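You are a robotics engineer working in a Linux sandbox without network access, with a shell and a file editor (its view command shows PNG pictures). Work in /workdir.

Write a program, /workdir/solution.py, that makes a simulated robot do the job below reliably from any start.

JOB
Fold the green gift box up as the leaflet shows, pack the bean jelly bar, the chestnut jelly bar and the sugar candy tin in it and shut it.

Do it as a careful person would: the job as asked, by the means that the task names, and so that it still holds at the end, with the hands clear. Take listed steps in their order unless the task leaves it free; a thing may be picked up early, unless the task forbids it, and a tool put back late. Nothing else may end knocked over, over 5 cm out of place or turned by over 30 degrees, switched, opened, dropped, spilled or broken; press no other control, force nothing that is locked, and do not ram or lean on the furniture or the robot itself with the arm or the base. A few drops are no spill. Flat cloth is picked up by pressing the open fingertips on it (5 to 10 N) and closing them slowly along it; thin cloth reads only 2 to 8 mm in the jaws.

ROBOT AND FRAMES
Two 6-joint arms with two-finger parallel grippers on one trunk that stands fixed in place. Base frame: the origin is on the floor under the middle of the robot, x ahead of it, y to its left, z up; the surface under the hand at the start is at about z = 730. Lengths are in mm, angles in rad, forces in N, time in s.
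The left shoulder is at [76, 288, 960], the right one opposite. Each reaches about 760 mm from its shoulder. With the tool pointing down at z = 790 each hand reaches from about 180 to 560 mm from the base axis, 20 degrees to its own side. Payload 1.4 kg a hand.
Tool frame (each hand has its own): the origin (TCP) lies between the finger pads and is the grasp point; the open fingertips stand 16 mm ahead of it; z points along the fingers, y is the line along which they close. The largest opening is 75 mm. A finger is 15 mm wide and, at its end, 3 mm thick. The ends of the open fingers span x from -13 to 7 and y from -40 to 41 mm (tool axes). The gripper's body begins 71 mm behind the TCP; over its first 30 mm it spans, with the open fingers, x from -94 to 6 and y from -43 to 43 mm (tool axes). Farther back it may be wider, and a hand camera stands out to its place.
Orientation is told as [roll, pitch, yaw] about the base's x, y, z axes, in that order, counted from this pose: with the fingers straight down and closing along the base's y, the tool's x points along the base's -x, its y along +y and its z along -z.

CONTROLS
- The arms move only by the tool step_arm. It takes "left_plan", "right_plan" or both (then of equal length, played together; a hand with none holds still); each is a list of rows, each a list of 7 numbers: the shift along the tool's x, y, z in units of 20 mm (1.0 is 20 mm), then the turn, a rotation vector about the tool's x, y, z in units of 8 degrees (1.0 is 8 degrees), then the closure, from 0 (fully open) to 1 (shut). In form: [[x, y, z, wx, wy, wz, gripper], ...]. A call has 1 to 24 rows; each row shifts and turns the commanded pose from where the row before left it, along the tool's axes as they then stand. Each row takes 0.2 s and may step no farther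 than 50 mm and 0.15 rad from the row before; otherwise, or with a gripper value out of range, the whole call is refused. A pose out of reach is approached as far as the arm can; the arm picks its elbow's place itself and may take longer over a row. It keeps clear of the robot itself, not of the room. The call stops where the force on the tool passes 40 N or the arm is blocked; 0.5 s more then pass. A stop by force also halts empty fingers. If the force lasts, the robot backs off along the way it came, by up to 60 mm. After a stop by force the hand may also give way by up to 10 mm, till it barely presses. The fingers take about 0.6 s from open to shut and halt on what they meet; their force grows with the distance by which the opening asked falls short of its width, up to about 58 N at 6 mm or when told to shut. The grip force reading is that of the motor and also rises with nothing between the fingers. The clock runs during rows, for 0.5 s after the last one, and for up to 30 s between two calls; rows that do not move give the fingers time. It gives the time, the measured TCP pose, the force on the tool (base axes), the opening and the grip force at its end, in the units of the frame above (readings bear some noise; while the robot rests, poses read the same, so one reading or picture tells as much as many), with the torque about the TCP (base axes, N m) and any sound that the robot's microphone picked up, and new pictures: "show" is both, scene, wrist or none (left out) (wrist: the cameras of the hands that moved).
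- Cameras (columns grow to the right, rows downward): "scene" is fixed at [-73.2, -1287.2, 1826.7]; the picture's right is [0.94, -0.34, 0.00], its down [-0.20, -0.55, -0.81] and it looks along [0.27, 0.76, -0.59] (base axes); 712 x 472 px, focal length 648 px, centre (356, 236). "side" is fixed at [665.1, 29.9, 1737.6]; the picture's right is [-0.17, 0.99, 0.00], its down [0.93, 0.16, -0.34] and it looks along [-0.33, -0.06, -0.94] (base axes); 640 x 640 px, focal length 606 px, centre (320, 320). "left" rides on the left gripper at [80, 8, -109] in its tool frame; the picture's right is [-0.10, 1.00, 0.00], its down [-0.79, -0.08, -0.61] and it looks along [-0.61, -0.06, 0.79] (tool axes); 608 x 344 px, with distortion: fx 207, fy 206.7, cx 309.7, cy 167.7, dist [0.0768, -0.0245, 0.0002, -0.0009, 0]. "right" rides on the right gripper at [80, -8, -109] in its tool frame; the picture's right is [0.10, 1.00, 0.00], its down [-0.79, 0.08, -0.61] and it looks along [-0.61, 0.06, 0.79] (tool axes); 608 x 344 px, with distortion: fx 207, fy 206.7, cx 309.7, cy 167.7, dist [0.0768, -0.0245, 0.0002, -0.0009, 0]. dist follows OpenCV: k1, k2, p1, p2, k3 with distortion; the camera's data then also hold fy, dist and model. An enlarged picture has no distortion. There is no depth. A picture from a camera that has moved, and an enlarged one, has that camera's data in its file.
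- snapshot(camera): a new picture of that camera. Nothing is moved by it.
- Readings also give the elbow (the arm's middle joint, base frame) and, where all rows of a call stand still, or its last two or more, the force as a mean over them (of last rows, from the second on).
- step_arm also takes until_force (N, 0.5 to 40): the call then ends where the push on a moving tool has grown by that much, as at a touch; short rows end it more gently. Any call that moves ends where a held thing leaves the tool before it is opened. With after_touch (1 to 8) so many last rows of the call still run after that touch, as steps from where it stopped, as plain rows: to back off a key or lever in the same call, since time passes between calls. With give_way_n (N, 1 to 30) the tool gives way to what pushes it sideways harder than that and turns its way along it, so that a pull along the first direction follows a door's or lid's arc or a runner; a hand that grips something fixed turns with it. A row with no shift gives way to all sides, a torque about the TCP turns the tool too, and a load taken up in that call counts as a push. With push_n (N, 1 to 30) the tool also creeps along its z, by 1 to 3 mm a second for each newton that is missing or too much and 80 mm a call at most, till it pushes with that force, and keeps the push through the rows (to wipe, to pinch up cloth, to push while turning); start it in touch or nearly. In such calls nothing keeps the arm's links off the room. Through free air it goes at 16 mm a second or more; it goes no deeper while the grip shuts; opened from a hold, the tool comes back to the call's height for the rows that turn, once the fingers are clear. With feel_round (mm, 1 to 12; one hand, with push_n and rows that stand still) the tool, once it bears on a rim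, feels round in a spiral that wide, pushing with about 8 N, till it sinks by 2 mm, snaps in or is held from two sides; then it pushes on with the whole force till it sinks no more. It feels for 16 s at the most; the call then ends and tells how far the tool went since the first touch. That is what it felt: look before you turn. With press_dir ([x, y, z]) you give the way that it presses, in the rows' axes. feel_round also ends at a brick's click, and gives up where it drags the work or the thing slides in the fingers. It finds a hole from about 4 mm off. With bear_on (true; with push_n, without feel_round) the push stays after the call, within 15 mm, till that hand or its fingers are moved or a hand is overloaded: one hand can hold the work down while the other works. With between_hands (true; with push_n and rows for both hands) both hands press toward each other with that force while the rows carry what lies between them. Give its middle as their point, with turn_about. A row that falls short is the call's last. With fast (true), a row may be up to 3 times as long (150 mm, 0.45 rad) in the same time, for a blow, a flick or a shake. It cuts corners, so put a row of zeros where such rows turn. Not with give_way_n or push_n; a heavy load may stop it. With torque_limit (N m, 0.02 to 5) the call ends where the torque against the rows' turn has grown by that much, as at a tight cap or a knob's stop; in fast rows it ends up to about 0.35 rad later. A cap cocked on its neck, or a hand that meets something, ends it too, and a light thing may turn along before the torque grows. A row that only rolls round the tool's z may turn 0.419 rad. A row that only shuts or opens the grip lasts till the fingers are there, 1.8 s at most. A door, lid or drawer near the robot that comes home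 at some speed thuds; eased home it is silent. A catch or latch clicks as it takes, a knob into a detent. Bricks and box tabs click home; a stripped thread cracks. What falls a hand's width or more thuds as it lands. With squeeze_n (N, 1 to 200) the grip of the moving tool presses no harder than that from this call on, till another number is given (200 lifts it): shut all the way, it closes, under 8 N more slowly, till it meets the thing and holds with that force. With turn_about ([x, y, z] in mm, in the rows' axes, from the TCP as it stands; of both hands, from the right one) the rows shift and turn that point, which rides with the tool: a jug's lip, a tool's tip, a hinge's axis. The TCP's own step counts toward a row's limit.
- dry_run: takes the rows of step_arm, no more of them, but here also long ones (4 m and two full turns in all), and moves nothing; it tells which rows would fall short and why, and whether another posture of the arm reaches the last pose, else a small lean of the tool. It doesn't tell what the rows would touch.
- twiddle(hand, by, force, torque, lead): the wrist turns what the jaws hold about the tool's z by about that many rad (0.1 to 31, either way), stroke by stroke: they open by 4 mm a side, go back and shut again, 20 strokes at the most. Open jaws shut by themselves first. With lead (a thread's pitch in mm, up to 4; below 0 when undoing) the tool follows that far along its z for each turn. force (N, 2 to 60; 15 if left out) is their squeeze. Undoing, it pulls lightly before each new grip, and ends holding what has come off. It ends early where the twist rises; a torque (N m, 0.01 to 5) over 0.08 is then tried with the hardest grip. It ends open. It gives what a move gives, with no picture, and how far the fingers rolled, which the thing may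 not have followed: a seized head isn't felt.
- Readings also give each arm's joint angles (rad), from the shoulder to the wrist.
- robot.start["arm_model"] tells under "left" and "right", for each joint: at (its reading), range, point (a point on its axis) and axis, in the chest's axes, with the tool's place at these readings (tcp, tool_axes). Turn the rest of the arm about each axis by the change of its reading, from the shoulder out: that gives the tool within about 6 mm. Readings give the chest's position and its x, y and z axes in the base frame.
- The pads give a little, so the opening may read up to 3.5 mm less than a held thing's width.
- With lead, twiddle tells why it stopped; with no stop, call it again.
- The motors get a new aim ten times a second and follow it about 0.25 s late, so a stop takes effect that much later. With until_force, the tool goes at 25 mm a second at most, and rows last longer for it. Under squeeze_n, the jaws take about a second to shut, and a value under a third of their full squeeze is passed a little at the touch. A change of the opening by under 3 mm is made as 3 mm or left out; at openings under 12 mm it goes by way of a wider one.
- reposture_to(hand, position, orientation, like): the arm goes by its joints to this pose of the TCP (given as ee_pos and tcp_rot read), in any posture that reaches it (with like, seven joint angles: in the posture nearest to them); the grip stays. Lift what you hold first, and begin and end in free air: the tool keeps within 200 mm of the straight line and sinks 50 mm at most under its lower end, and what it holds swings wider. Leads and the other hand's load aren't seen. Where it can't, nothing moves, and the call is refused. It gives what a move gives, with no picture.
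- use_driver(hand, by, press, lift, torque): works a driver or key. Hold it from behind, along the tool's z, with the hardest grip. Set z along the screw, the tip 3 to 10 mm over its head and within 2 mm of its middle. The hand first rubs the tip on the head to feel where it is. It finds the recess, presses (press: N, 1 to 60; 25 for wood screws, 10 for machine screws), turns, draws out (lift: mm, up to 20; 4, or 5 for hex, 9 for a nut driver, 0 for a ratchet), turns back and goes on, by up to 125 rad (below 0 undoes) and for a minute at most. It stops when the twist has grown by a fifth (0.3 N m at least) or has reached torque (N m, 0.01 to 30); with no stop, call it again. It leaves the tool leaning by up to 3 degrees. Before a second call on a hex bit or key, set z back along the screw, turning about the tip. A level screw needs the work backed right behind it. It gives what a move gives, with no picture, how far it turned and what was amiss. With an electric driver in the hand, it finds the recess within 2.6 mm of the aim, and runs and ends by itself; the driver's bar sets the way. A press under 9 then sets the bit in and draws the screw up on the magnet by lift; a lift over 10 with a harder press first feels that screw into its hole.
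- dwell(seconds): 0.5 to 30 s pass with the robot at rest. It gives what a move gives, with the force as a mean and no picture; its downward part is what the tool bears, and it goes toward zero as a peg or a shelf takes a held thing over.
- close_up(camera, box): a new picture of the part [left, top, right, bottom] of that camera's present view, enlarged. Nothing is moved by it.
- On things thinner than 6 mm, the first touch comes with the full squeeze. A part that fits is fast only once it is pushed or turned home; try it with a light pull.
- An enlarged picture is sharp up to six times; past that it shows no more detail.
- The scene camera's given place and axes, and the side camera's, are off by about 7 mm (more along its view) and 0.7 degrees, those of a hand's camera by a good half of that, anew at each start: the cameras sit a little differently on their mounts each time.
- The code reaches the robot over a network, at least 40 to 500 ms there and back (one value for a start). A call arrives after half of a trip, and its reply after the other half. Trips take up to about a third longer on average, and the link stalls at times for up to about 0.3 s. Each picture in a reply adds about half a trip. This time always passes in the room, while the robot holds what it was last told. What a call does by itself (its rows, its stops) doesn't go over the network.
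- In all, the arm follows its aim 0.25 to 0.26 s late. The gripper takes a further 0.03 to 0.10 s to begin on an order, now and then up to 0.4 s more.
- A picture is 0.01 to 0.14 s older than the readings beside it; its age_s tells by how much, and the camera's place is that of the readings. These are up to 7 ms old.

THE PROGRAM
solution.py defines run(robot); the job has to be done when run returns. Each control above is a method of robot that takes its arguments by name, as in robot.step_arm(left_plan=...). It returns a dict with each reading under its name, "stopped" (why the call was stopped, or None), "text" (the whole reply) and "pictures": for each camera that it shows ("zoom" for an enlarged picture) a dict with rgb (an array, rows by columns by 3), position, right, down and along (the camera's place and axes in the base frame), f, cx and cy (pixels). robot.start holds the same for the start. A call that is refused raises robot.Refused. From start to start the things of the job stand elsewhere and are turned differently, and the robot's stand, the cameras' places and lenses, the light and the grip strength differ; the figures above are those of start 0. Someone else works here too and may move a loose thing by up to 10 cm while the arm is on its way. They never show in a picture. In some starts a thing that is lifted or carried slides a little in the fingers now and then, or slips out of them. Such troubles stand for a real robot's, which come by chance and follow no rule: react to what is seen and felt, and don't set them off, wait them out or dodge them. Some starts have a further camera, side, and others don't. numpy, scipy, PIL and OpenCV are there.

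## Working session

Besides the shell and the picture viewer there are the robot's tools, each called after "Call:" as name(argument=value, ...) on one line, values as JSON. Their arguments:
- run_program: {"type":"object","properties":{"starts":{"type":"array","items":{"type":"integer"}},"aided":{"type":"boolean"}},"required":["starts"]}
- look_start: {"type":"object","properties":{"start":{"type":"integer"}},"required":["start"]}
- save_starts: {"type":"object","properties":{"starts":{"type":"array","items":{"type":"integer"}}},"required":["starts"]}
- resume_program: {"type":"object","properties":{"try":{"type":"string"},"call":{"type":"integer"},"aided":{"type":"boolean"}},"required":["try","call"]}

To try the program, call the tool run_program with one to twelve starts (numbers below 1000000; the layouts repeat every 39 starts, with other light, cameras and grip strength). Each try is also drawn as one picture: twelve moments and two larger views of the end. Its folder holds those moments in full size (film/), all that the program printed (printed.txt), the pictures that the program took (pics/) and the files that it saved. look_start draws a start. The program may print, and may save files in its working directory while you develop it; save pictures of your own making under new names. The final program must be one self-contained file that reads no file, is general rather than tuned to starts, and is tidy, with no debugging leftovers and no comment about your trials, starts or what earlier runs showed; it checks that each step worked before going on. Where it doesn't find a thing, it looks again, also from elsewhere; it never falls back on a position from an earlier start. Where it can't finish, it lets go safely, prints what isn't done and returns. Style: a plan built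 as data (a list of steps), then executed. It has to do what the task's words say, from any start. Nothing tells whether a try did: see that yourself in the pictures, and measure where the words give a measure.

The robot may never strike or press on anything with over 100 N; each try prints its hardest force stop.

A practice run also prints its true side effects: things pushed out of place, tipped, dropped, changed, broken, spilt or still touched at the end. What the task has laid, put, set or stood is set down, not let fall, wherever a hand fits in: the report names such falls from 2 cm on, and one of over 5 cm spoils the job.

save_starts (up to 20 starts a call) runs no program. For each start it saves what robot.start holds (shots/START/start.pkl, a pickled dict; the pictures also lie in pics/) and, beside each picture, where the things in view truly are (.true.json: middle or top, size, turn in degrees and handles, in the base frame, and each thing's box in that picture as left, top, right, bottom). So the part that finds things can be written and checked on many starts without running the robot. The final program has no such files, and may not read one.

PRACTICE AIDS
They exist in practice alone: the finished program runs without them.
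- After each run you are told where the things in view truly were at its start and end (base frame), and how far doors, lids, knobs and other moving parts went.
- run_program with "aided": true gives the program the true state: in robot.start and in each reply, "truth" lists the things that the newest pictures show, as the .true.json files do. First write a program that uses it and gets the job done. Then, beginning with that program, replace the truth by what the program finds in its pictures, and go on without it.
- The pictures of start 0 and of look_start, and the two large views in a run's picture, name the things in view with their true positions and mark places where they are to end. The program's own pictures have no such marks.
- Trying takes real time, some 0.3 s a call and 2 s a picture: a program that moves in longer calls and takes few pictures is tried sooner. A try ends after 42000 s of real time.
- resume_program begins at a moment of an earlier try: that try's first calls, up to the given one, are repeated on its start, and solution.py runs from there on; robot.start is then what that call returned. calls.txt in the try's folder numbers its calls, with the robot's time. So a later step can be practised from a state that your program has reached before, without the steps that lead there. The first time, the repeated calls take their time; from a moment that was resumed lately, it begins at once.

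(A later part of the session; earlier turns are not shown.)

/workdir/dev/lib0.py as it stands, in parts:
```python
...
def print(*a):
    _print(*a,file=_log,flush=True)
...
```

View /workdir/runs/104_start33/film.png

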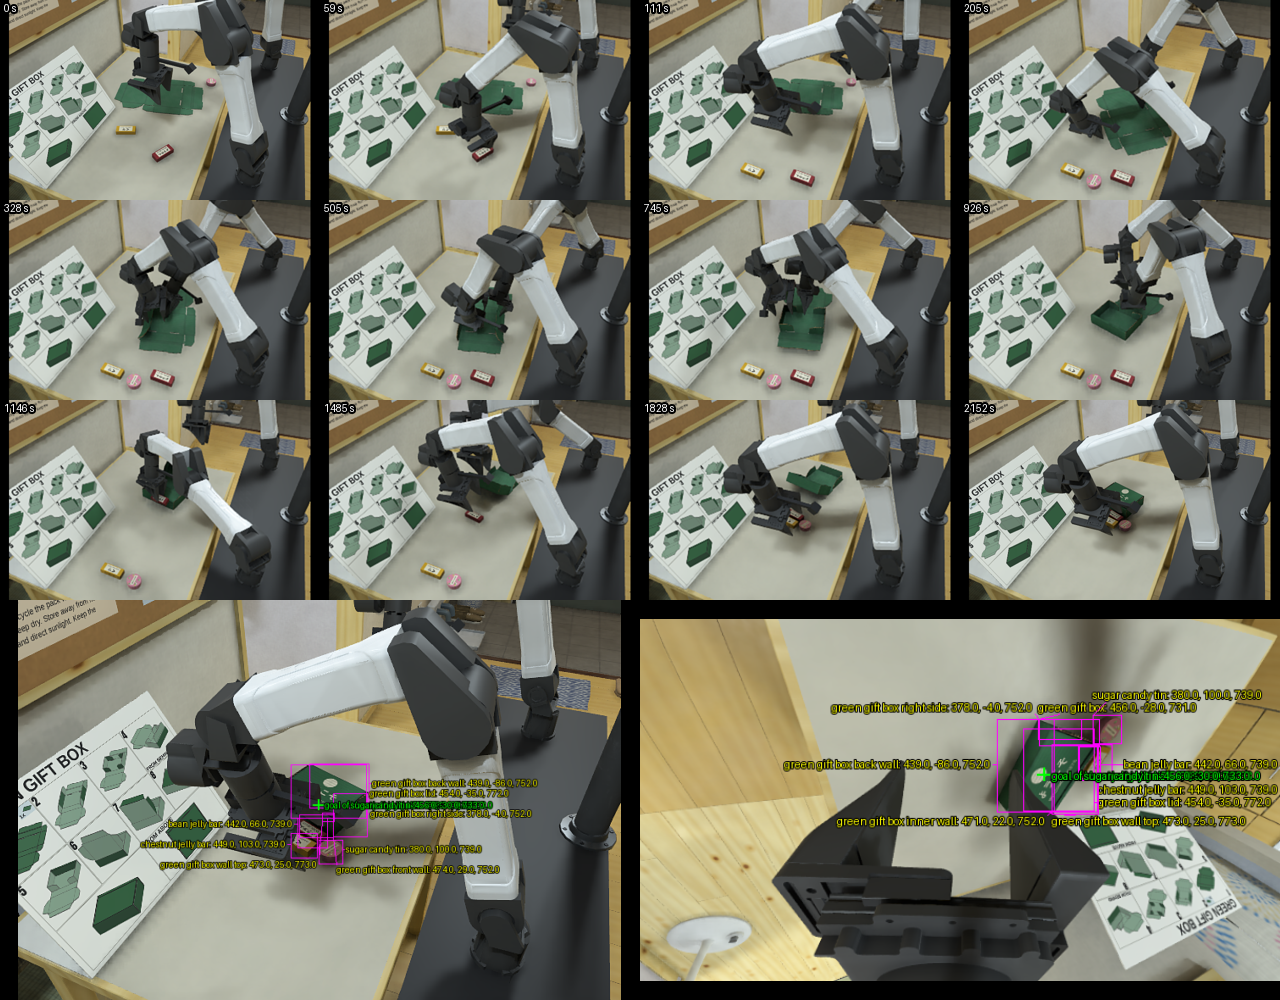

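```bash
cd /workdir && cat src/g_bench.py src/h_pack.py; ls runs/104_start33 runs/104_start33/pics | head -30; ls runs/104_start33/pics | wc -l
```

```text
# ---------------------------------------------------------------- the workplace

OTHER = {"left": "right", "right": "left"}
PARKED = ((340, 270, 190), 0, (5, 20))
OVERVIEW = [((300, 190, 170), 0, (28, 0)), PARKED]
LOOKOUTS = [((400, 70, 175), -20, (0, 0)), ((400, 400, 175), 20, (0, 0)), ((480, 220, 175), -75, (-12, 0)),
            ((300, 400, 175), 0, (25, 0)), *OVERVIEW, ((330, -30, 175), -30, (15, 0)), ((520, 330, 175), 0, (-25, 0))]
SURVEY = [((0, 100, 130), 0, (15, 10)), ((-20, 70, 100), -75, (0, -5)),
          ((20, -10, 90), -15, (-20, 30)), ((-10, 50, 100), 55, (5, 25))]
# From overhead, these flaps' angles do not show: the left hand looks at them from low down.
FLAP_VIEWS = {**dict.fromkeys(("left side", "left lid wing"), ((10, 70, 100), 0, (-22, 14))),
              **dict.fromkeys(("right side", "right lid wing"), ((-28, 70, 85), 0, (-8, 14)))}


def patch(us, vs):
    return corners(np.linspace(*us, 40), np.linspace(*vs, 40), [0])


# A place where the box is worked on. Its x is given against that of the table's front edge, so that the flaps on the
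# near side lie either well on the table or well over its edge. The fingers need the area of the table, the hands
# need the room; to find it in front of the leaflet, the place may go back, go right and turn by the leeway.
Station = namedtuple("Station", "fronts xs y yaw area room leeway")
STATIONS = [
    Station((256, 275, 276, 290, 325, 380), (386, 405, 376, 386, 392, 430), 76, -76, patch((-190, 115), (-158, 158)),
            vec((80, 120, 0), (-20, 246, 100), (-51, 247, 105), (-111, 212, 88), (-142, 184, 85)), (35, 130, 0)),
    Station((262, 275, 276, 292, 350, 380), (418, 431, 403, 418, 418, 445), 92, -103,
            np.vstack([patch((-100, 215), (-142, 142)), patch((215, 322), (-10, 72))]),
            vec((12, 148, 98), (-60, 85, 0)), (35, 100, 0)),
    Station((262, 275, 276, 292, 350, 380), (418, 431, 403, 418, 418, 445), 92, -103, patch((-100, 250), (-115, 115)),
            vec((-60, 85, 0), (-184, 136, 106), (-250, 136, 117)), (40, 60, 24)),
]


def sided(hand, base, place, yaw, lean):
    """An aim with open jaws, written for the left hand and mirrored for the right one."""
    s = HANDS[hand]
    return aim(base, vec(*place) * (1, s, 1), s * yaw, (lean[0], s * lean[1]), JAWS)


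class Workplace:
    """What is known of the table and the things on it, and the moves that find it out."""

    def __init__(self, robot):
        self.rig = Rig(robot)
        self.box, self.folds, self.sweets = None, dict(FLAT), {}
        self.front = self.right = self.leaflet = None
        self.stations, self.in_sight = [], False

    @property
    def bench(self):
        """The working frame: under the middle of the floor panel, x toward the left side, y toward the front wall."""
        return level(self.box) @ frame(R=rz(90))

    def at(self, *place_and_posture):
        return aim(self.bench, *place_and_posture)

    def move(self, speed, options=None, **paths):
        self.rig.move(paths, speed, **(options or {}))

    def headroom(self):
        return max(75, blank_cloud(frame(), self.folds)[:, 2].max() + 30)

    def travel(self, **targets):
        """Go up, across above the card and down to the targets, swinging as wide as keeps the hands apart."""
        def route(width):
            paths = {}
            for hand, target in targets.items():
                start, end = (raised(via, self.headroom()) for via in (self.rig.aims[hand], target))
                wide = [via._replace(place=blend(start, end, t).place + (0, width * HANDS[hand], 0))
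                        for via, t in ((start, 0.1), (end, 0.9))] if width else [blend(start, end, 0.5)]
                paths[hand] = [self.rig.eased(hand, via) for via in (start, *wide, end, target)]
            return self.rig.clearance(paths), paths

        routes = []
        for width in (0, 30, 60, 100, 150):
            routes.append(route(width))
            if routes[-1][0] > 14:
                break
        paths = best(routes)[1]
        self.move(160, **{hand: path[:-1] for hand, path in paths.items()})
        if any(path[-1].place[2] < path[-2].place[2] for path in paths.values()):
            self.move(80, **{hand: path[-1:] for hand, path in paths.items()})
        for hand in targets:
            self.rig.anchor(hand)

    def park(self, *hands):
        targets = {hand: sided(hand, WORLD, *PARKED) for hand in hands}
        away = {hand: target for hand, target in targets.items() if not np.allclose(target.place, self.rig.aims[hand].place)}
        if away:
            self.travel(**away)

    def let_go(self):
        """Open the jaws a little and take both hands straight up and away."""
        for _ in range(3):
            self.rig.aims = {hand: self.rig.reached(hand) for hand in HANDS}
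            loose = {hand: target._replace(gap=min(JAWS, target.gap + 10)) for hand, target in self.rig.aims.items()}
            try:
                self.move(50, {"squeeze_n": 200}, **{hand: [target, self.rig.eased(hand, raised(target, 70))]
                                                     for hand, target in loose.items()})
                return self.park(*HANDS)
            except Halted:
                continue

    def survey(self):
        """Find the flat blank, use it as a target to learn where the hands truly are, and map the table."""
        rig, views = self.rig, []
        for lookout in OVERVIEW:
            self.travel(**{hand: sided(hand, WORLD, *lookout) for hand in HANDS})
            views += [rig.view(hand, 10) for hand in HANDS]
        sightings = list(filter(None, (sight_blank(view, search_blank(view)) for view in views)))
        seen = [level(view.camera @ inverse(relative)) for view, relative, _ in sightings[:1]]
        middle = frame(np.clip(carry(seen[0] if seen else WORLD, (30, 0, 0)), (370, -70, TABLE), (430, 70, TABLE)))
        for hand in HANDS:
            for lookout in SURVEY:
                self.move(160, **{hand: [rig.eased(hand, sided(hand, middle, *lookout))]})
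                view = rig.view(hand, 10)
                views.append(view)
                sightings += filter(None, [sight_blank(view, seen) or sight_blank(view, search_blank(view))])
            self.park(hand)
        if min(sum(view.hand == hand for view, _, _ in sightings) for hand in HANDS) < 4:
            return
        view, relative, _ = sightings[0]
        box, _ = calibrate(rig.arms, sightings, level(view.camera @ inverse(relative)), [])
        groups = [[view for view in views if view.hand == hand] for hand in HANDS]
        for _ in range(2):
            marks = [(group[0], finger_marks(rig.arms[group[0].hand], group)) for group in groups]
            box, misfit = calibrate(rig.arms, sightings, box, marks)
        rig.aims = {hand: rig.reached(hand) for hand in HANDS}
        if misfit.max() < 12:
            for view in views:
                view.camera = rig.arms[view.hand].tool(view.joints) @ rig.arms[view.hand].mount()
            self.box, self.in_sight = box, True
            self.notice(views)
            self.front, self.right = find_table(views)
            self.leaflet = find_leaflet([view for group in groups for view in group[:3]], box)
            self.stations = [self.settled(station) for station in STATIONS]

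    def surveyed(self):
        return self.box is not None

    def settled(self, station):
        """The box's pose at a station, drawn back from the leaflet as far as it takes."""
        def merit(back, right, twist):
            pose = on_table(np.interp(self.front, station.fronts, station.xs) - back, station.y - right, station.yaw + twist)
            return min(leaflet_gap(self.leaflet, carry(pose, station.room)), 16) - (4 * back + right + twist) / 15, pose

        return best(merit(*shift) for shift in product(*(np.linspace(0, limit, 9) for limit in station.leeway)))[1]

    def ground(self, place):
        """How high over the table a thing lies at that place: on the card or beside it."""
        return CARD * (np.linalg.norm(blank_cloud(level(self.box), self.folds) - place, axis=1).min() < 5)

    def notice(self, views, nearby=None):
        """Note the sweets that these views show in new places; the one that is nearby is seen well enough for any change."""
        for name, sweet in SWEETS.items():
            pose = find_sweet(views, sweet, self.ground)
            if pose is not None and (name == nearby or not self.knows(name) or np.linalg.norm((pose - self.sweets[name])[:2, 3]) > 15):
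                self.sweets[name] = pose

    def note_box(self, box):
        """Note that the box has gone there, with the sweets that lie on it."""
        motion, self.box = level(box) @ inverse(level(self.box)), box
        self.sweets.update({name: motion @ pose for name, pose in self.sweets.items() if pose[2, 3] > TABLE + CARD / 2})

    def look(self, hands, guesses=()):
        """Measure the box anew from these hands; guesses are the ways in which its folds may have changed."""
        views = [self.rig.view(hand) for hand in hands]
        fit = track_blank(views, self.box, self.folds, guesses, SEATED if self.seated() else ())
        self.in_sight = trusted(fit)
        if self.in_sight:
            self.note_box(fit.box)
            self.folds = fit.folds
            if self.seated():
                self.folds.update(SEATED)
        self.notice(views)

    def seated(self):
        """Whether the inner wall's tabs were heard to click home and still hold the front wall up."""
        return self.rig.clicks > 0 and self.folds["front wall"] > 78

    def tour(self):
        """Take the hands in turn to each place that overlooks a part of the table."""
        for lookout, hand in product(LOOKOUTS, HANDS):
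            target = self.rig.eased(hand, sided(hand, WORLD, *lookout))
            if leaflet_gap(self.leaflet, self.rig.bulk(hand, target)) > 25:
                self.park(OTHER[hand])
                self.travel(**{hand: target})
                yield hand

    def watch(self, y=0.0, guesses=()):
        """Lift both hands over that part of the box and measure it; look round for it if it is not there."""
        base = frame(np.clip(carry(self.bench, (0, y, 0)), (360, -70, TABLE), (420, 60, TABLE)))
        height = max(155, self.headroom() + 10)
        left = (-25, 95, height), 0, (10, 14)
        for name in FLAP_VIEWS.keys() & (guesses[0] if guesses else ()):
            base[0, 3], left = 340, FLAP_VIEWS[name]
        self.travel(left=sided("left", base, *left), right=sided("right", base, (10, 80, height), 0, (10, 14)))
        self.look(HANDS, guesses)
        lookouts = self.tour()
        while not self.in_sight and (hand := next(lookouts, None)):
            self.look([hand], guesses)

    def seek(self, name):
        """Look round the table till that sweet shows."""
        for hand in self.tour():
            self.notice([self.rig.view(hand)])
            if name in self.sweets:
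                break

    def knows(self, name):
        return name in self.sweets


# ---------------------------------------------------------------- moving the sweets

SQUEEZE = 4.5
IN_THE_OPEN = 260.0  # from this x on, the robot's chest is not in the way of a grasp
# The aims with which the jaws take a sweet and set it down, and where the sweet lies in the tool's frame between them.
Grasp = namedtuple("Grasp", "take put held")


def holding(pose, gap, pitch, offset):
    """The aim with which the jaws stand astride a sweet."""
    return aim(pose, (offset - 3, 0, 4.5), 0, (pitch, 0), gap)


def stretch(hand, places):
    """By how much these places lie outside the part of the table that the hand reaches with ease."""
    x, y, _ = places.T
    return np.clip([np.linalg.norm(places[..., :2] - SHOULDERS[hand], axis=-1) - 440, 300 - x, -70 - HANDS[hand] * y], 0, None).sum(0)


def spacing(things, places):
    """How far each place keeps from the points of the things, seen from above."""
    return cKDTree(np.vstack(things)[:, :2]).query(places[:, :2])[0]


class Packer(Workplace):
    def others(self, name):
        return {other: carry(pose, SWEETS[other].shape) for other, pose in self.sweets.items() if other != name}

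    def obstacles(self, name):
        """Points over the card and the other sweets."""
        return np.vstack([blank_cloud(self.box, self.folds), *self.others(name).values()])

    def grasp(self, hand, name, goal, period):
        """The easiest way to take a sweet and to set it down at the goal, turned by any multiple of period."""
        sweet, obstacles = SWEETS[name], self.obstacles(name)
        tree = cKDTree(obstacles[obstacles[:, 2] > TABLE + 2 * CARD])
        offsets, twists = ((0, -20, 20), (0, -20, 20, -40, 40)) if sweet.shape is BAR else ([0], [0])

        def merit(pose, angle, play, hold, twist=0):
            target = holding(pose @ frame(R=rz(angle + twist)), sweet.width + play + abs(twist) / 2, *hold)
            points = carry(tool_frame(target), hand_cloud(target.gap))
            room = min(self.rig.room(hand, raised(target, height)) for height in (0, 55))
            clear = min(2 * tree.query(points, distance_upper_bound=9)[0].min() - 6,
                        leaflet_gap(self.leaflet, self.rig.bulk(hand, target)) - 10)
            return min(2 * room, 8) + min(clear, 8) - abs(twist) / 4 + play / 8 - abs(wrap(yaw_of(pose) + angle)) / 60, target

        def pair(hold):
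            take = best(merit(self.sweets[name], angle, play, hold, twist) for angle in range(0, 360, sweet.period)
                        for play, twist in [(12, 0), *product([24], twists)])
            put = best(merit(goal, angle, play, hold) for angle in range(0, 360, period) for play in (7, 16))
            return take[0] + put[0] - abs(hold[0]) / 8 - abs(hold[1]) / 4, take[1], put[1], hold

        _, take, put, hold = best(map(pair, product((0, -12, -24, -36, 15, 28), offsets)))
        return Grasp(self.rig.eased(hand, take), self.rig.eased(hand, put), inverse(tool_frame(holding(frame(), 0, *hold))))

    def shows_below(self, hand, name, above):
        """Whether that sweet is seen anew from this aim, or else from higher up."""
        del self.sweets[name]
        for lift in (0, 50):
            self.travel(**{hand: self.rig.eased(hand, lifted(above, lift))._replace(gap=JAWS)})
            self.notice([self.rig.view(hand)])
            if self.knows(name):
                return True
        return False

    def cramped(self, hand, name, take):
        """Whether the robot's chest keeps the jaws from standing level astride that sweet."""
        return self.sweets[name][0, 3] < IN_THE_OPEN - 15 and (
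            abs(take.axes[2, 1]) > 0.2 or self.rig.collides({hand: [self.rig.eased(hand, raised(take, 65)), take]}))

    def draw_out(self, hand, name):
        """Press lightly on a sweet and drag it away from the chest."""
        poses = self.sweets[name], frame((IN_THE_OPEN - self.sweets[name][0, 3], 0, 0)) @ self.sweets[name]
        near, far = (aim(WORLD, pose[:3, 3] + (SWEET_HEIGHT - TABLE) * UP, 0, (30, 0), 8, (1, 0, -3)) for pose in poses)
        self.travel(**{hand: raised(far, 50)})
        self.move(30, **{hand: [raised(near, 30), raised(near, 0), near, far, raised(far, 0), raised(far, 50)]})
        self.sweets[name] = poses[1]

    def approach(self, hand, name, goal, period):
        """Bring the hand over a sweet and look again, till it lies as it was last seen."""
        self.park(OTHER[hand])
        above = None
        for _ in range(6):
            grasp = self.grasp(hand, name, goal, period)
            if self.cramped(hand, name, grasp.take):
                self.draw_out(hand, name)
                above = None
            elif above and np.linalg.norm((grasp.take.place - above.place)[:2]) < 25 and np.abs(grasp.take.axes - above.axes).max() < 0.6:
                return grasp
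            elif not self.shows_below(hand, name, above := raised(grasp.take, 65)):
                break
        raise Halted(f"the {name} is not where it was")

    def passage(self, hand, name, grasp):
        """The lowest way over the table on which a held sweet and the hand pass all else."""
        sweet, obstacles = SWEETS[name], self.obstacles(name)
        load = np.vstack([hand_cloud(sweet.width), carry(grasp.held, sweet.shape)])
        vias = [self.rig.eased(hand, blend(grasp.take, grasp.put, t)._replace(gap=0)) for t in np.linspace(0, 1, 14)]
        lifts = maximum_filter1d([lift_needed(obstacles, carry(tool_frame(via), load)) for via in vias], 5)
        return [self.rig.eased(hand, lifted(via, lift + 13)) for via, lift in zip(vias, lifts)]

    def fetch(self, hand, name, grasp):
        """Take a sweet lightly and carry it to above its goal; returns the way that it went."""
        take, width, path = grasp.take, SWEETS[name].width, self.passage(hand, name, grasp)
        wide, shut = (lifted(take, gap / 2 * abs(take.axes[2, 1])) for gap in (take.gap, width))
        self.move(70, **{hand: [raised(take, 55), raised(take, 30), wide]})
        self.move(40, {"squeeze_n": SQUEEZE}, **{hand: [shut._replace(gap=0)] * 6})
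        if not 12 < self.rig.gap(hand) < width + 4:
            raise Halted(f"the {name} is not in the jaws")
        self.move(100, {"carrying": True}, **{hand: path})
        return path

    def lower(self, hand, put):
        """Bring a held sweet down till it bears on something; returns whether it went all the way."""
        self.move(45, {"carrying": True}, **{hand: [put._replace(gap=0), put._replace(gap=0, force=-1.5 * UP)]})
        return self.rig.reached(hand).place[2] < put.place[2] + 7

    def release(self, hand, name, put, held):
        """Let go of a sweet that stands on its ground, rise and see how it lies."""
        self.move(60, **{hand: [put] * 3})
        self.sweets[name] = tool_frame(put) @ held
        self.move(80, {"squeeze_n": 200}, **{hand: [self.rig.eased(hand, raised(put, height)._replace(gap=gap))
                                                    for height, gap in ((55, put.gap), (80, JAWS))]})
        self.notice([self.rig.view(hand)], name)

    def working_area(self, first):
        """The table's points that the card and the fingers need from that station on."""
        poses = [level(self.box)] + self.stations[first:]
        return ([blank_cloud(pose, self.folds) for leg in zip(poses, poses[1:]) for pose in between(*leg)]
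                + [carry(pose, station.area) for pose, station in zip(poses[1:], STATIONS[first:])])

    def uneven_area(self):
        """The points of the card on which no sweet may wait: its rim, its floor and all that stands up."""
        frames, card = panel_frames(self.box, self.folds), blank_cloud(self.box, self.folds)
        rim = [carry(frames[NAMES[panel]], (*place, 0)) for panel, place in zip(EDGE_PANEL[EDGE_CUT], EDGE_PLACE[EDGE_CUT])]
        return rim + [carry(self.box, panel_cloud("floor")), card[card[:, 2] > TABLE + 2 * CARD]]

    def handy(self, name):
        return stretch("left", self.sweets[name][:3, 3]) < 30

    def lies_ready(self, name, first):
        """Whether that sweet lies handy for the left hand, and out of the way from that station on."""
        return self.handy(name) and spacing(self.working_area(first), carry(self.sweets[name], SWEETS[name].shape)).min() > 12

    def free_place(self, hand, name, area):
        """The nearest place for a sweet that is clear of the area and handy for this hand and the left one."""
        place, radius = self.sweets[name][:3, 3], np.linalg.norm(SWEETS[name].shape[:, :2], axis=1).max()
        spots = corners(np.arange(self.front + radius + 15, 640, 8),
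                        np.arange(self.right + radius + 15, self.right + TABLE_WIDTH - 60, 8), [TABLE])
        easel = [] if self.leaflet is None else [carry(self.leaflet, LEAFLET - (30, 0, 0))]
        free = spacing([*area, *self.others(name).values(), *easel], spots) - radius
        strain = np.maximum(stretch(hand, spots), stretch("left", spots))
        spot = spots[np.argmax(15 * np.minimum(free, 28) - (strain / 4) ** 3 - np.linalg.norm(spots - place, axis=1))]
        return frame(spot + self.ground(spot) * UP)

    def set_aside(self, name, first, needed=()):
        """Move a sweet out of the way, or first another that hinders the hand; the right hand only passes it on to the left."""
        left, right = (stretch(hand, self.sweets[name][:3, 3]) for hand in HANDS)
        hand, area = ("left", self.working_area(first)) if left <= max(right, 35) else ("right", self.uneven_area())
        grasp = self.approach(hand, name, self.free_place(hand, name, [*area, *needed]), 30)
        room = carry(tool_frame(grasp.take), hand_cloud(grasp.take.gap))
        for other, points in self.others(name).items():
            if not needed and cKDTree(room).query(points)[0].min() < 5:
                return self.set_aside(other, first, [room])
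        self.fetch(hand, name, grasp)
        self.lower(hand, grasp.put)
        self.release(hand, name, grasp.put, grasp.held)

    def pack(self, name):
        """Set a sweet in its berth, measuring the box once more from above it; take it back if something is in the way."""
        if not self.handy(name):
            return self.set_aside(name, -1)
        hand, sweet, bench = "left", SWEETS[name], self.bench
        grasp = self.approach(hand, name, bench @ frame(sweet.berth), sweet.period)
        if not self.packed(name):
            path = self.fetch(hand, name, grasp)
            self.look(HANDS)
            above, put = (moved(self.bench @ inverse(bench), target) for target in (path[-1], grasp.put))
            self.move(60, {"carrying": True}, **{hand: [above]})
            if not self.lower(hand, put):
                put = grasp.take
                self.move(100, {"carrying": True}, **{hand: [above] + path[::-1]})
                self.lower(hand, put)
            self.release(hand, name, put, grasp.held)

    def packed(self, name):
        """Whether that sweet was last seen within a few mm of its berth."""
        sweet = SWEETS[name]
        spread = np.abs(carry(inverse(self.bench) @ self.sweets[name], sweet.shape) - sweet.berth).max(0)
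        return ((spread - sweet.shape.max(0))[:2] < (7, 5.5)).all()


runs/104_start33:
calls.txt
film
film.png
pics
printed.txt
solution.py

runs/104_start33/pics:
000_left.json
000_left.png
000_right.json
000_right.png
000_scene.json
000_scene.png
000_side.json
000_side.png
005_left.json
005_left.png
006_right.json
006_right.png
010_left.json
010_left.png
011_right.json
011_right.png
014_left.json
014_left.png
016_left.json
016_left.png
019_left.json
370
```

```bash
cd /workdir && head -5 runs/104_start33/calls.txt; awk '{print}' runs/104_start33/calls.txt | sed -n '470,600p' | cut -c1-170; cat src/d_vision.py
```

```text
1 0.2 s dry_run
2 2.9 s step_arm
3 3.7 s reposture_to
4 4.6 s reposture_to
5 4.8 s snapshot
470 1052.8 s step_arm
471 1054.9 s step_arm
472 1056.8 s step_arm
473 1058.7 s step_arm
474 1062.4 s dwell
475 1065.5 s step_arm
476 1068.5 s step_arm
477 1068.8 s dry_run
478 1072.0 s step_arm
479 1072.2 s snapshot
480 1072.5 s snapshot
481 1073.8 s dry_run
482 1074.0 s dry_run
483 1077.8 s step_arm
484 1080.0 s step_arm
485 1082.9 s step_arm
486 1085.6 s step_arm
487 1088.3 s step_arm
488 1091.0 s step_arm
489 1093.7 s step_arm
490 1096.0 s step_arm
491 1099.7 s dwell
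492 1104.0 s step_arm
493 1106.9 s step_arm
494 1107.1 s dry_run
495 1110.2 s step_arm
496 1110.4 s snapshot
497 1110.6 s snapshot
498 1113.2 s dry_run
499 1116.7 s step_arm
500 1117.3 s dry_run
501 1120.2 s step_arm
502 1122.7 s step_arm
503 1122.9 s snapshot
504 1125.8 s step_arm
505 1129.8 s step_arm
506 1134.1 s step_arm
507 1138.2 s step_arm
508 1138.4 s snapshot
509 1138.6 s snapshot
510 1144.2 s step_arm
511 1146.3 s step_arm
512 1151.2 s step_arm
513 1156.1 s step_arm
514 1158.4 s step_arm
515 1161.4 s step_arm
516 1161.6 s dry_run
517 1164.3 s step_arm
518 1165.2 s reposture_to
519 1166.0 s reposture_to
520 1166.2 s dry_run
521 1169.4 s step_arm
522 1169.6 s snapshot
523 1169.8 s snapshot
524 1173.9 s dry_run
525 1177.0 s step_arm
526 1177.2 s dry_run
527 1179.5 s step_arm
528 1179.7 s snapshot
529 1181.5 s dry_run
530 1184.6 s step_arm
531 1184.8 s dry_run
532 1187.9 s step_arm
533 1188.0 s snapshot
534 1189.8 s dry_run
535 1192.9 s step_arm
536 1193.1 s dry_run
537 1195.8 s step_arm
538 1195.9 s snapshot
539 1197.1 s dry_run
540 1199.8 s step_arm
541 1200.0 s dry_run
542 1202.7 s step_arm
543 1202.8 s snapshot
544 1204.3 s dry_run
545 1207.0 s step_arm
546 1207.2 s dry_run
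547 1211.3 s step_arm
548 1211.5 s snapshot
549 1212.7 s dry_run
550 1216.8 s step_arm
551 1216.9 s dry_run
552 1221.0 s step_arm
553 1221.2 s snapshot
554 1222.9 s dry_run
555 1227.0 s step_arm
556 1227.1 s dry_run
557 1229.8 s step_arm
558 1230.0 s snapshot
559 1231.2 s dry_run
560 1233.8 s step_arm
561 1234.0 s dry_run
562 1236.7 s step_arm
563 1236.9 s snapshot
564 1238.3 s dry_run
565 1241.0 s step_arm
566 1241.2 s dry_run
567 1243.5 s step_arm
568 1243.6 s snapshot
569 1245.3 s dry_run
570 1247.6 s step_arm
571 1247.8 s dry_run
572 1250.0 s step_arm
573 1250.2 s snapshot
574 1251.6 s dry_run
575 1253.9 s step_arm
576 1254.1 s dry_run
577 1256.0 s step_arm
578 1256.2 s snapshot
579 1257.8 s dry_run
580 1259.6 s step_arm
581 1259.8 s snapshot
582 1261.8 s dry_run
583 1265.4 s step_arm
584 1265.6 s snapshot
585 1267.1 s dry_run
586 1270.8 s step_arm
587 1271.0 s dry_run
588 1274.4 s step_arm
589 1274.6 s snapshot
590 1276.3 s dry_run
591 1279.8 s step_arm
592 1280.0 s dry_run
593 1282.7 s step_arm
594 1282.8 s snapshot
595 1284.1 s dry_run
596 1286.8 s step_arm
597 1287.0 s dry_run
598 1289.7 s step_arm
599 1289.8 s snapshot
600 1291.4 s dry_run
# ---------------------------------------------------------------- seeing the blank

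def balanced(rgb):
    """The picture without its colour cast, taking the table's mat for grey."""
    for tolerance in (0.35, 0.15):
        pixels = rgb[::4, ::4].reshape(-1, 3)
        grey = pixels[pixels.min(1) > np.maximum(50, (1 - tolerance) * pixels.max(1))]
        if len(grey) > 100:
            rgb = rgb / np.median(grey / grey.mean(1, keepdims=True), 0)
    return rgb


def contrast(a, b):
    return (a - b) / (a + b + 12)


def tints(red, green, blue):
    """How strongly each pixel has the colours of the sweets."""
    ruddy = contrast((red + blue) / 2, green)
    deep = cv2.GaussianBlur(0.4 * (red - green) + green - blue - 0.05 * (red + green), (0, 0), 1.0) > 1
    deep = cv2.dilate((deep & (ruddy > 0.1)).astype(np.uint8), np.ones((5, 5)))
    bluish = cv2.GaussianBlur(blue - green - 0.26 * (red - green), (0, 0), 1.5) > 0
    return {"red": ruddy * ~bluish, "pink": ruddy * (1 - deep), "yellow": contrast(np.minimum(red, green), blue)}


class View:
    """A picture freed of distortion, with its camera's frame and the part of it that shows the room."""

    def __init__(self, picture):
        rgb = picture["rgb"]
        self.focal = vec(picture["f"], picture.get("fy") or picture["f"])
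        self.centre = vec(picture["cx"], picture["cy"])
        self.camera = camera_frame(picture)
        self.clear = np.ones(rgb.shape[:2], np.float32)
        if picture.get("dist") is not None:
            K = np.vstack([np.c_[np.diag(self.focal), self.centre], [0, 0, 1]])
            maps = cv2.initUndistortRectifyMap(K, vec(*picture["dist"]), None, K, rgb.shape[1::-1], cv2.CV_32FC1)
            rgb, self.clear = (cv2.remap(image, *maps, cv2.INTER_LINEAR) for image in (rgb, self.clear))
        self.clear = cv2.erode(self.clear, np.ones((5, 5), np.uint8), borderValue=0)
        self.rgb = balanced(cv2.GaussianBlur(rgb.astype(np.float32), (0, 0), 0.7))
        red, green, blue = cv2.split(self.rgb)
        self.excess, self.green = green - red, contrast(green, red)
        self.tints = tints(red, green, blue)
        self.doubt = vec(0.7, 0.7, 0.7, 0.003, 0.003, 0.003)

    @cached_property
    def card(self):
        """1 where the picture has the card's green, -1 where it has not, 0 where it is masked."""
        return np.where(self.green > 0.13, 1, -1).astype(np.float32) * self.clear

    def project(self, points):
        return points[..., :2] / np.maximum(points[..., 2:], 5) * self.focal + self.centre

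    def pixels(self, points):
        return self.project(carry(inverse(self.camera), points))

    def rays(self, pixels):
        return np.c_[(pixels - self.centre) / self.focal, np.ones(len(pixels))]

    def hide(self, piece, margin):
        """Mask a convex thing, given by its corners in the base frame."""
        points = carry(inverse(self.camera), piece)
        if points[:, 2].max() > 5:
            hull = cv2.convexHull(self.project(points).astype(np.int32))
            cv2.fillConvexPoly(self.clear, hull, 0)
            cv2.polylines(self.clear, [hull], True, 0, 2 * margin)


def sample(image, pixels):
    grid = pixels.astype(np.float32).reshape(len(pixels), -1, 2)
    values = cv2.remap(image, grid[..., 0], grid[..., 1], cv2.INTER_LINEAR)
    return values.reshape(pixels.shape[:-1] + image.shape[2:])


def card_depth(frames, rays):
    """The depth of the nearest green face along each ray; frames are in camera axes."""
    depth = np.full(len(rays), np.inf)
    for name, T in frames.items():
        eye, directions = inverse(T)[:3, 3], rays @ T[:3, :3]
        reach = ((CARD if eye[2] > CARD / 2 else 0) - eye[2]) / (directions[:, 2] + 1e-12)
        hit = (reach > 0) & inside(PANELS[name][3], eye[:2] + reach[:, None] * directions[:, :2])
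        depth = np.where(hit, np.minimum(depth, reach), depth)
    return depth


Edges = namedtuple("Edges", "panel point normal offset found")


def match_edges(view, camera, frames, reach, chosen=slice(None)):
    """Wherever the green should end, at a brown rim or against the room, by how many pixels that is off."""
    frames = {name: inverse(camera) @ T for name, T in frames.items()}
    index = np.arange(len(EDGE_PANEL))[chosen].repeat(2)
    panel, cut = EDGE_PANEL[index], EDGE_CUT[index]
    stack, parent = np.array([frames[name] for name in NAMES])[[panel, PARENTS[panel]], :3]
    across, outward = stack[:, :, 2], np.einsum("nij,nj->ni", stack[:, :, :2], EDGE_NORMAL[index])
    middle = np.einsum("nij,nj->ni", stack[:, :, :2], EDGE_PLACE[index]) + across * CARD / 2 + stack[:, :, 3]
    aside = unit(np.cross(np.cross(outward, across), middle)) * np.resize((1, -1), (len(index), 1))
    rim = np.sign(dot(outward, middle)) * dot(across, aside)
    point = middle + CARD / 2 * np.where(cut[:, None], np.sign(rim)[:, None] * across, aside)
    pixel, normal = view.project(point), unit(aside[:, :2] / view.focal)
    rays = np.vstack([view.rays(pixel + shift * normal) for shift in (-3, 1, 3.5)])
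    before, here, beyond = card_depth(frames, rays).reshape(3, -1) - point[:, 2]
    rimmed = cut & (dot(outward, middle) < 0) & (np.abs(rim) * CARD * view.focal[0] > 1.5 * point[:, 2])
    grazing = np.minimum(*(np.abs(dot(axis, unit(middle))) for axis in (across, parent[:, :, 2]))) < 0.15
    shows = ((point[:, 2] > 20) & np.isfinite(before) & (here > -2) & (cut | ~grazing)
             & (np.minimum(sample(view.clear, pixel - 3 * normal), sample(view.clear, pixel + 3 * normal)) > 0.99)
             & (np.isinf(np.minimum(here, beyond)) | rimmed & (np.maximum(before, beyond) > 8)))
    steps = np.arange(-reach - 2, reach + 2.1, 0.5)
    line = pixel[:, None] + steps[:, None] * normal[:, None]
    excess, green, clear = (sample(image, line) for image in (view.excess, view.green, view.clear))
    drop = excess[:, 2:-6] - excess[:, 6:-2]
    ends = ((green[:, :-8] > 0.13) & (np.minimum(green[:, 6:-2], green[:, 8:]) < 0.65 * green[:, :-8])
            & (drop > 3) & (np.minimum(clear[:, :-8], clear[:, 8:]) > 0.99))
    ends = ends[:, 1:-1] & (drop[:, 1:-1] >= np.maximum(drop[:, :-2], drop[:, 2:]))
    steps = steps[5:-5]
    rows, best = np.arange(len(ends)), np.where(ends, np.abs(steps), np.inf).argmin(1)
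    a, b, c = (drop[rows, best + k] for k in range(3))
    offset = steps[best] + 0.25 * (a - c) / np.minimum(a - 2 * b + c, -1e-6)
    return Edges(*(values[shows] for values in (panel, point, normal, offset, ends[rows, best])))


CARRIED_BY = np.array([[crease in lineage(name) for crease in CREASES] for name in NAMES])
Fit = namedtuple("Fit", "box folds cameras weights hits misses")


def fit_blank(views, box, folds, box_doubt, fold_doubt, reaches):
    """Fit the box's place, its folds and small camera errors to the edges in the views."""
    doubt = np.concatenate([box_doubt, np.radians(fold_doubt)] + [view.doubt for view in views])
    change = np.zeros(len(doubt))

    def state():
        moved = frame(box[:3, 3] + change[:3], turn(change[3:6]) @ box[:3, :3])
        bent = {name: folds[name] + np.degrees(d) for name, d in zip(CREASES, change[6:20])}
        return moved, bent, [view.camera @ frame(d[:3], turn(d[3:]))
                             for view, d in zip(views, change[20:].reshape(-1, 6))]

    for reach in reaches:
        moved, bent, cameras = state()
        frames = panel_frames(moved, bent)
        pivots = np.array([carry(frames[name], PANELS[name][1]) for name in CREASES])
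        axes = np.array([frames[name][:3, :3] @ PANELS[name][2] for name in CREASES])
        matches = [match_edges(view, camera, frames, reach) for view, camera in zip(views, cameras)]
        blocks = []
        for k, (view, camera, edges) in enumerate(zip(views, cameras, matches)):
            point = edges.point[edges.found]
            slope = edges.normal[edges.found] * view.focal / point[:, 2:]
            slope = np.c_[slope, -(slope * point[:, :2]).sum(1) / point[:, 2]]
            place, pull = carry(camera, point), slope @ camera[:3, :3].T
            block = np.zeros((len(point), len(change)))
            block[:, :6] = np.c_[pull, np.cross(place - moved[:3, 3], pull)]
            block[:, 6:20] = ((np.cross(axes, place[:, None] - pivots) * pull[:, None]).sum(2)
                              * CARRIED_BY[edges.panel[edges.found]])
            block[:, 20 + 6 * k:26 + 6 * k] = -np.c_[slope, np.cross(point, slope)]
            blocks.append(block)
        J, offset = np.vstack(blocks), np.concatenate([edges.offset[edges.found] for edges in matches])
        step, scale = np.zeros(len(change)), max(0.5, reach / 5)
        for spread in (4 * scale, 2 * scale, scale, scale):
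            weight = 0.1 / (spread ** 2 + (offset - J @ step) ** 2)
            weights = J.T @ (J * weight[:, None])
            step = np.linalg.solve(weights + np.diag(doubt ** -2), J.T @ (weight * offset) - change / doubt ** 2)
        change += step
    panel = np.concatenate([edges.panel for edges in matches])
    close = np.concatenate([edges.found & (np.abs(edges.offset) < 1.2) for edges in matches])
    hits, misses = (np.bincount(panel[which], minlength=len(NAMES)) for which in (close, ~close))
    return Fit(*state(), weights, hits, misses)


def coverage(views, box, folds):
    """How much more green than else the views show within the outline of the blank."""
    frames, score = panel_frames(box, folds), 0
    for view in views:
        outline = np.zeros(view.clear.shape, np.uint8)
        for name, T in frames.items():
            points = view.pixels(carry(T, np.pad(PANELS[name][3], ((0, 0), (0, 1)), constant_values=CARD / 2)))
            cv2.fillPoly(outline, [np.round(points).astype(np.int32)], 1)
        score += view.card[outline > 0].sum()
    return score / 25


def likeliest_folds(views, box, folds, guesses):
    """The folds, changed by that guess with which the outline and the edges that move agree best with the views."""
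    if not guesses:
        return folds
    chosen = CARRIED_BY[:, [CREASES.index(crease) for crease in guesses[0]]].any(1)[EDGE_PANEL]

    def merit(bent):
        matches = [match_edges(view, view.camera, panel_frames(box, bent), 4, chosen) for view in views]
        return coverage(views, box, bent) + sum(np.where(m.found, 1 - np.abs(m.offset) / 2, -1.5).sum() for m in matches)

    return max(({**folds, **guess} for guess in guesses), key=merit)


# ---------------------------------------------------------------- calibration

FINGER_BACK = [(11, 3.9), (5, 4.8), (-2, 6.2), (-10, 7.7), (-20, 11.7), (-30, 16.0), (-40, 20.3), (-48, 23.5)]


def finger_marks(arm, views):
    """Rays to the outline of the open fingers, with the tool points and directions that they measure."""
    image = np.mean([view.rgb[..., 1] + view.excess for view in views], 0)
    marks = [(vec(6, s * (JAWS / 2 + thick), z), vec(0, s, 0)) for s in (-1, 1) for z, thick in FINGER_BACK]
    marks += [(vec(5, s * (JAWS / 2 + 1.5), 17.3), vec(0, 0, 1)) for s in (-1, 1)]
    steps, found = np.arange(-7, 7, 0.1), []
    for point, direction in marks:
        line = views[0].project(carry(inverse(arm.mount()), point + steps[:, None] * direction))
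        profile = cv2.GaussianBlur(sample(image, line), (1, 0), sigmaX=0.1, sigmaY=4).ravel()
        found.append((point, line[5 + np.argmax(profile[10:] - profile[:-10])], direction))
    return found


def calibrate(arms, sightings, box, marks):
    """Find both arms' errors and the box's place from camera poses measured against the flat blank."""
    doubt = np.r_[np.radians([1, 0.7, 0.8, 4, 2.5, 2.5]), 20, 8, 8, 4, 4, 4, np.radians([0.3] * 3)]
    doubt = np.r_[doubt, doubt, 100, 100, 1]

    def placed(x):
        return frame(box[:3, 3] + (x[30], x[31], 0), turn([0, 0, x[32]]) @ box[:3, :3])

    def residuals(x):
        errors = dict(zip(HANDS, (x[:15], x[15:30])))
        parts = []
        for view, relative, root in sightings:
            arm, e = arms[view.hand], errors[view.hand]
            slip = inverse(placed(x) @ relative) @ arm.tool(view.joints, e) @ arm.mount(e)
            parts.append(root @ np.r_[slip[:3, 3], rotvec(slip[:3, :3])])
        for view, found in marks:
            to_camera = inverse(arms[view.hand].mount(errors[view.hand]))
            point, pixel, direction = (np.array(column) for column in zip(*found))
            along = np.where(direction[:, 2:] > 0, (0, 1, 0), (0, 0, -1) + 0.35 * direction)
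            seen = view.project(carry(to_camera, point))
            normal = unit((view.project(carry(to_camera, point + along)) - seen)[:, ::-1] * (1, -1))
            parts.append(((pixel - seen) * normal).sum(1) / 0.4)
        return np.concatenate(parts + [x / doubt])

    start = np.r_[arms["left"].errors, arms["right"].errors, 0, 0, 0]
    result = least_squares(residuals, start, x_scale=doubt, loss="soft_l1", f_scale=2, max_nfev=30)
    arms["left"].errors, arms["right"].errors = result.x[:15], result.x[15:30]
    misfit = np.linalg.norm(result.fun[:6 * len(sightings)].reshape(-1, 6), axis=1)
    return placed(result.x), misfit


# ---------------------------------------------------------------- the table from above

CELL = 4.0
MAP_X, MAP_Y = np.meshgrid(np.arange(40, 1000, CELL), np.arange(-620, 800, CELL), indexing="ij")
FLAT = dict.fromkeys(CREASES, 0.0)
SEATED = dict.fromkeys(("wall top", "inner wall", "left side", "right side", "left front ear", "right front ear"), 90.0)
FIXED = np.full(20, 1e-5)


def from_above(view, image, height):
    """An image of the view laid out on a level plane over the table."""
    points = carry(inverse(view.camera), np.dstack([MAP_X, MAP_Y, np.full_like(MAP_X, TABLE + height)]))
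    return sample(image, np.where(points[..., 2:] > 20, view.project(points), -9))


def search_blank(view, folds=FLAT):
    """The likeliest places of the blank, folded like that, in one view, best first."""
    seen = from_above(view, view.card, CARD)
    if seen.max() <= 0:
        return []
    sight = vec(np.median(MAP_X[seen > 0]), np.median(MAP_Y[seen > 0]), TABLE) - view.camera[:3, 3]
    outlines = [carry(T, np.pad(PANELS[name][3], ((0, 0), (0, 1)))) for name, T in panel_frames(frame(), folds).items()]
    half, places = 66, []
    seen = np.pad(seen, half)
    for yaw in range(0, 360, 6):
        shape = np.zeros((2 * half + 1,) * 2, np.float32)
        for points in outlines:
            outline = ((points @ rz(yaw).T)[:, :2] - points[:, 2:] * sight[:2] / sight[2]) / CELL + half
            cv2.fillPoly(shape, [np.round(outline[:, ::-1]).astype(np.int32)], 1)
        scores = cv2.matchTemplate(seen, 2 * shape - cv2.dilate(shape, np.ones((11, 11))), cv2.TM_CCORR)
        cell = np.unravel_index(scores.argmax(), scores.shape)
        places.append((scores[cell], frame((MAP_X[cell], MAP_Y[cell], TABLE), rz(yaw))))
    peaks = [place for k, place in enumerate(places) if place[0] >= max(places[k - 1][0], places[k - 59][0])]
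    return [box for _, box in sorted(peaks, key=lambda place: -place[0])[:3]]


def sight_blank(view, boxes):
    """The camera's pose against the flat blank and that pose's weight, or None where no guess fits."""
    view.doubt = vec(20, 20, 20, 0.08, 0.08, 0.08)
    reaches = (30, 24, 20, 16, 12, 8, 6, 4, 3, 3)
    fit = max((fit_blank([view], box, FLAT, FIXED[:6], FIXED[6:], reaches) for box in boxes),
              key=lambda fit: fit.hits.sum() - fit.misses.sum(), default=None)
    if fit is None or fit.hits.sum() < max(70, 4 * fit.misses.sum()):
        return None
    spread = np.linalg.inv(fit.weights[20:, 20:] + np.diag(view.doubt ** -2)) + np.diag([0.4 ** 2] * 3 + [0.002 ** 2] * 3)
    return view, inverse(fit.box) @ fit.cameras[0], np.linalg.cholesky(np.linalg.inv(spread)).T


def trusted(fit):
    return fit.hits.sum() > max(150, 1.6 * fit.misses.sum())


def track_blank(views, box, folds, guesses, firm):
    """Fit the blank where it was, else near there, else wherever the first view shows its shape; then seek panels that stray."""
    def refine(box, folds):
        return fit_blank(views, box, folds, vec(6, 6, 0.5, 0.004, 0.004, 0.06), doubts, (10, 7, 5, 3, 3))

    def attempt(box, wide):
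        if wide:
            box = fit_blank(views, box, folds, vec(30, 30, 0.1, 1e-3, 1e-3, 0.3), np.ones(len(CREASES)), (30, 24, 18, 12, 8, 5)).box
        fit = refine(box, likeliest_folds(views, box, folds, guesses))
        return refine(level(fit.box), likeliest_folds(views, fit.box, fit.folds, guesses))

    def merit(fit):
        return coverage(views, fit.box, fit.folds) + fit.hits.sum() - fit.misses.sum()

    doubts = [0.5 if name in firm else 4 if abs(folds[name]) > 5 or guesses and name in guesses[0] else 0.3 for name in CREASES]
    fits = [attempt(level(box), False)]
    if fits[0].hits.sum() < 4 * fits[0].misses.sum():
        fits.append(attempt(level(box), True))
    if not any(map(trusted, fits)):
        fits += [attempt(guess, True) for guess in search_blank(views[0], folds)]
    fit = max(fits, key=merit)
    for index, name in enumerate(CREASES, 1):
        if name not in firm and fit.misses[index] > 6 + fit.hits[index] / 2:
            swings = [{name: fit.folds[name] + change} for change in range(-36, 37, 4)]
            fit = max(fit, refine(level(fit.box), likeliest_folds(views, fit.box, fit.folds, swings)), key=merit)
    return fit
```

```bash
cd /workdir && cat > tmp/mp.py <<'E'
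import sys,glob,os
from PIL import Image,ImageDraw
d=sys.argv[1]; lo,hi=int(sys.argv[2]),int(sys.argv[3]); cols=int(sys.argv[4]); w=int(sys.argv[5]); step=int(sys.argv[6]) if len(sys.argv)>6 else 1
fs=[f for f in sorted(glob.glob(f'runs/{d}/pics/*.png'),key=lambda f:int(os.path.basename(f).split('_')[0])) if lo<=int(os.path.basename(f).split('_')[0])<=hi][::step]
h=w*344//608
M=Image.new('RGB',(cols*w,-(-len(fs)//cols)*h))
for k,f in enumerate(fs):
    im=Image.open(f).convert('RGB').resize((w,h)); ImageDraw.Draw(im).text((3,3),os.path.basename(f),fill=(255,0,0)); M.paste(im,(k%cols*w,k//cols*h))
M.save('tmp/a.png'); print(len(fs))
E
python3 tmp/mp.py 104_start33 478 545 3 480
```

```text
8
```

View /workdir/tmp/a.png

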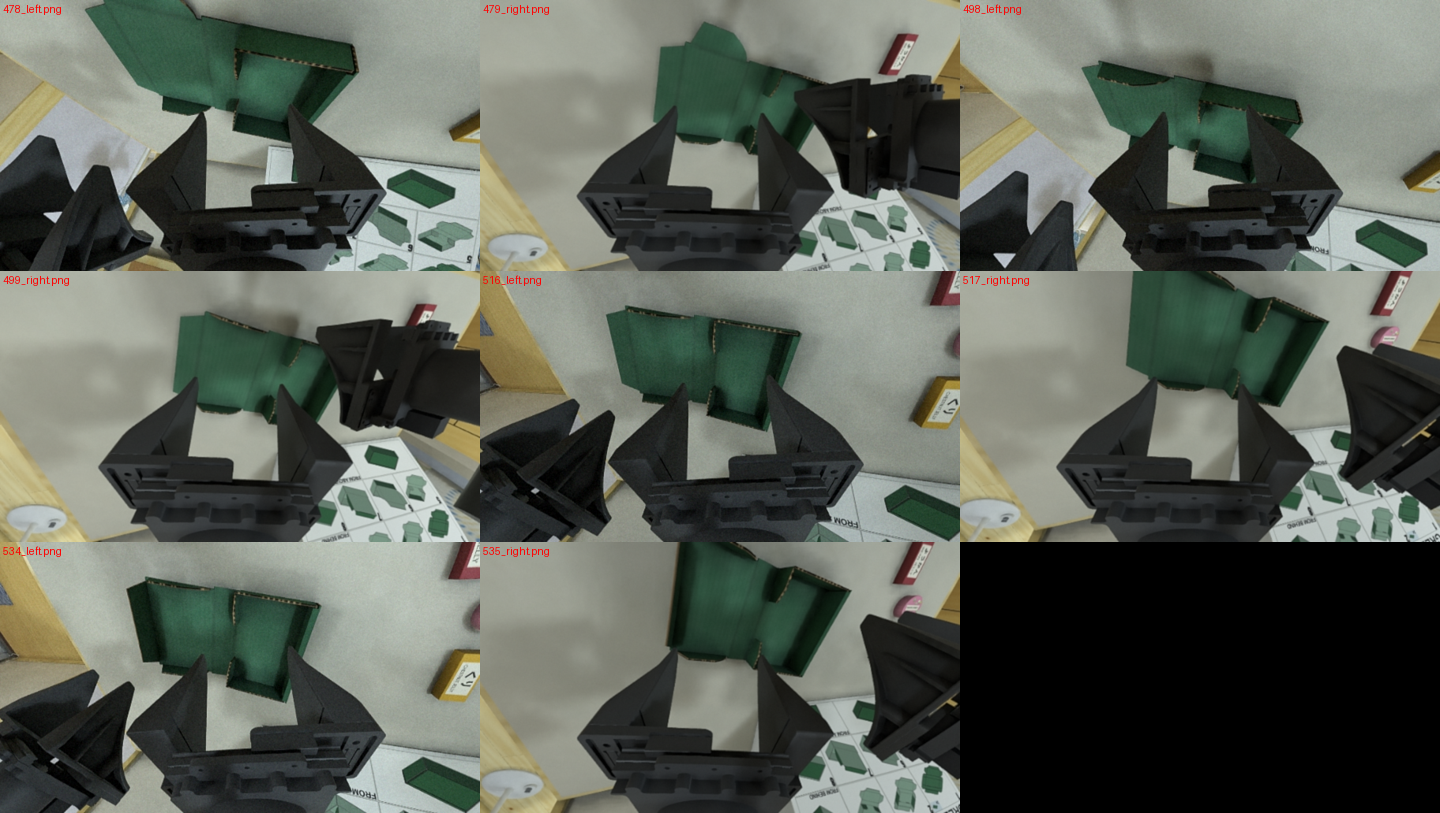

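```bash
cd /workdir && cat runs/104_start33/pics/534_left.json | head -c 900; echo; python3 tmp/mp.py 104_start33 546 625 4 380
```

```text
{"position": [316.3, 128.3, 1016.4], "right": [0.0618, 0.9686, -0.2409], "down": [0.8755, 0.0633, 0.479], "along": [0.4792, -0.2405, -0.8441], "f": 207.0, "cx": 309.7, "cy": 167.7, "fy": 206.7, "dist": [0.0768, -0.0245, 0.0002, -0.0009, 0], "model": "radial", "age_s": 0.037}
15
```

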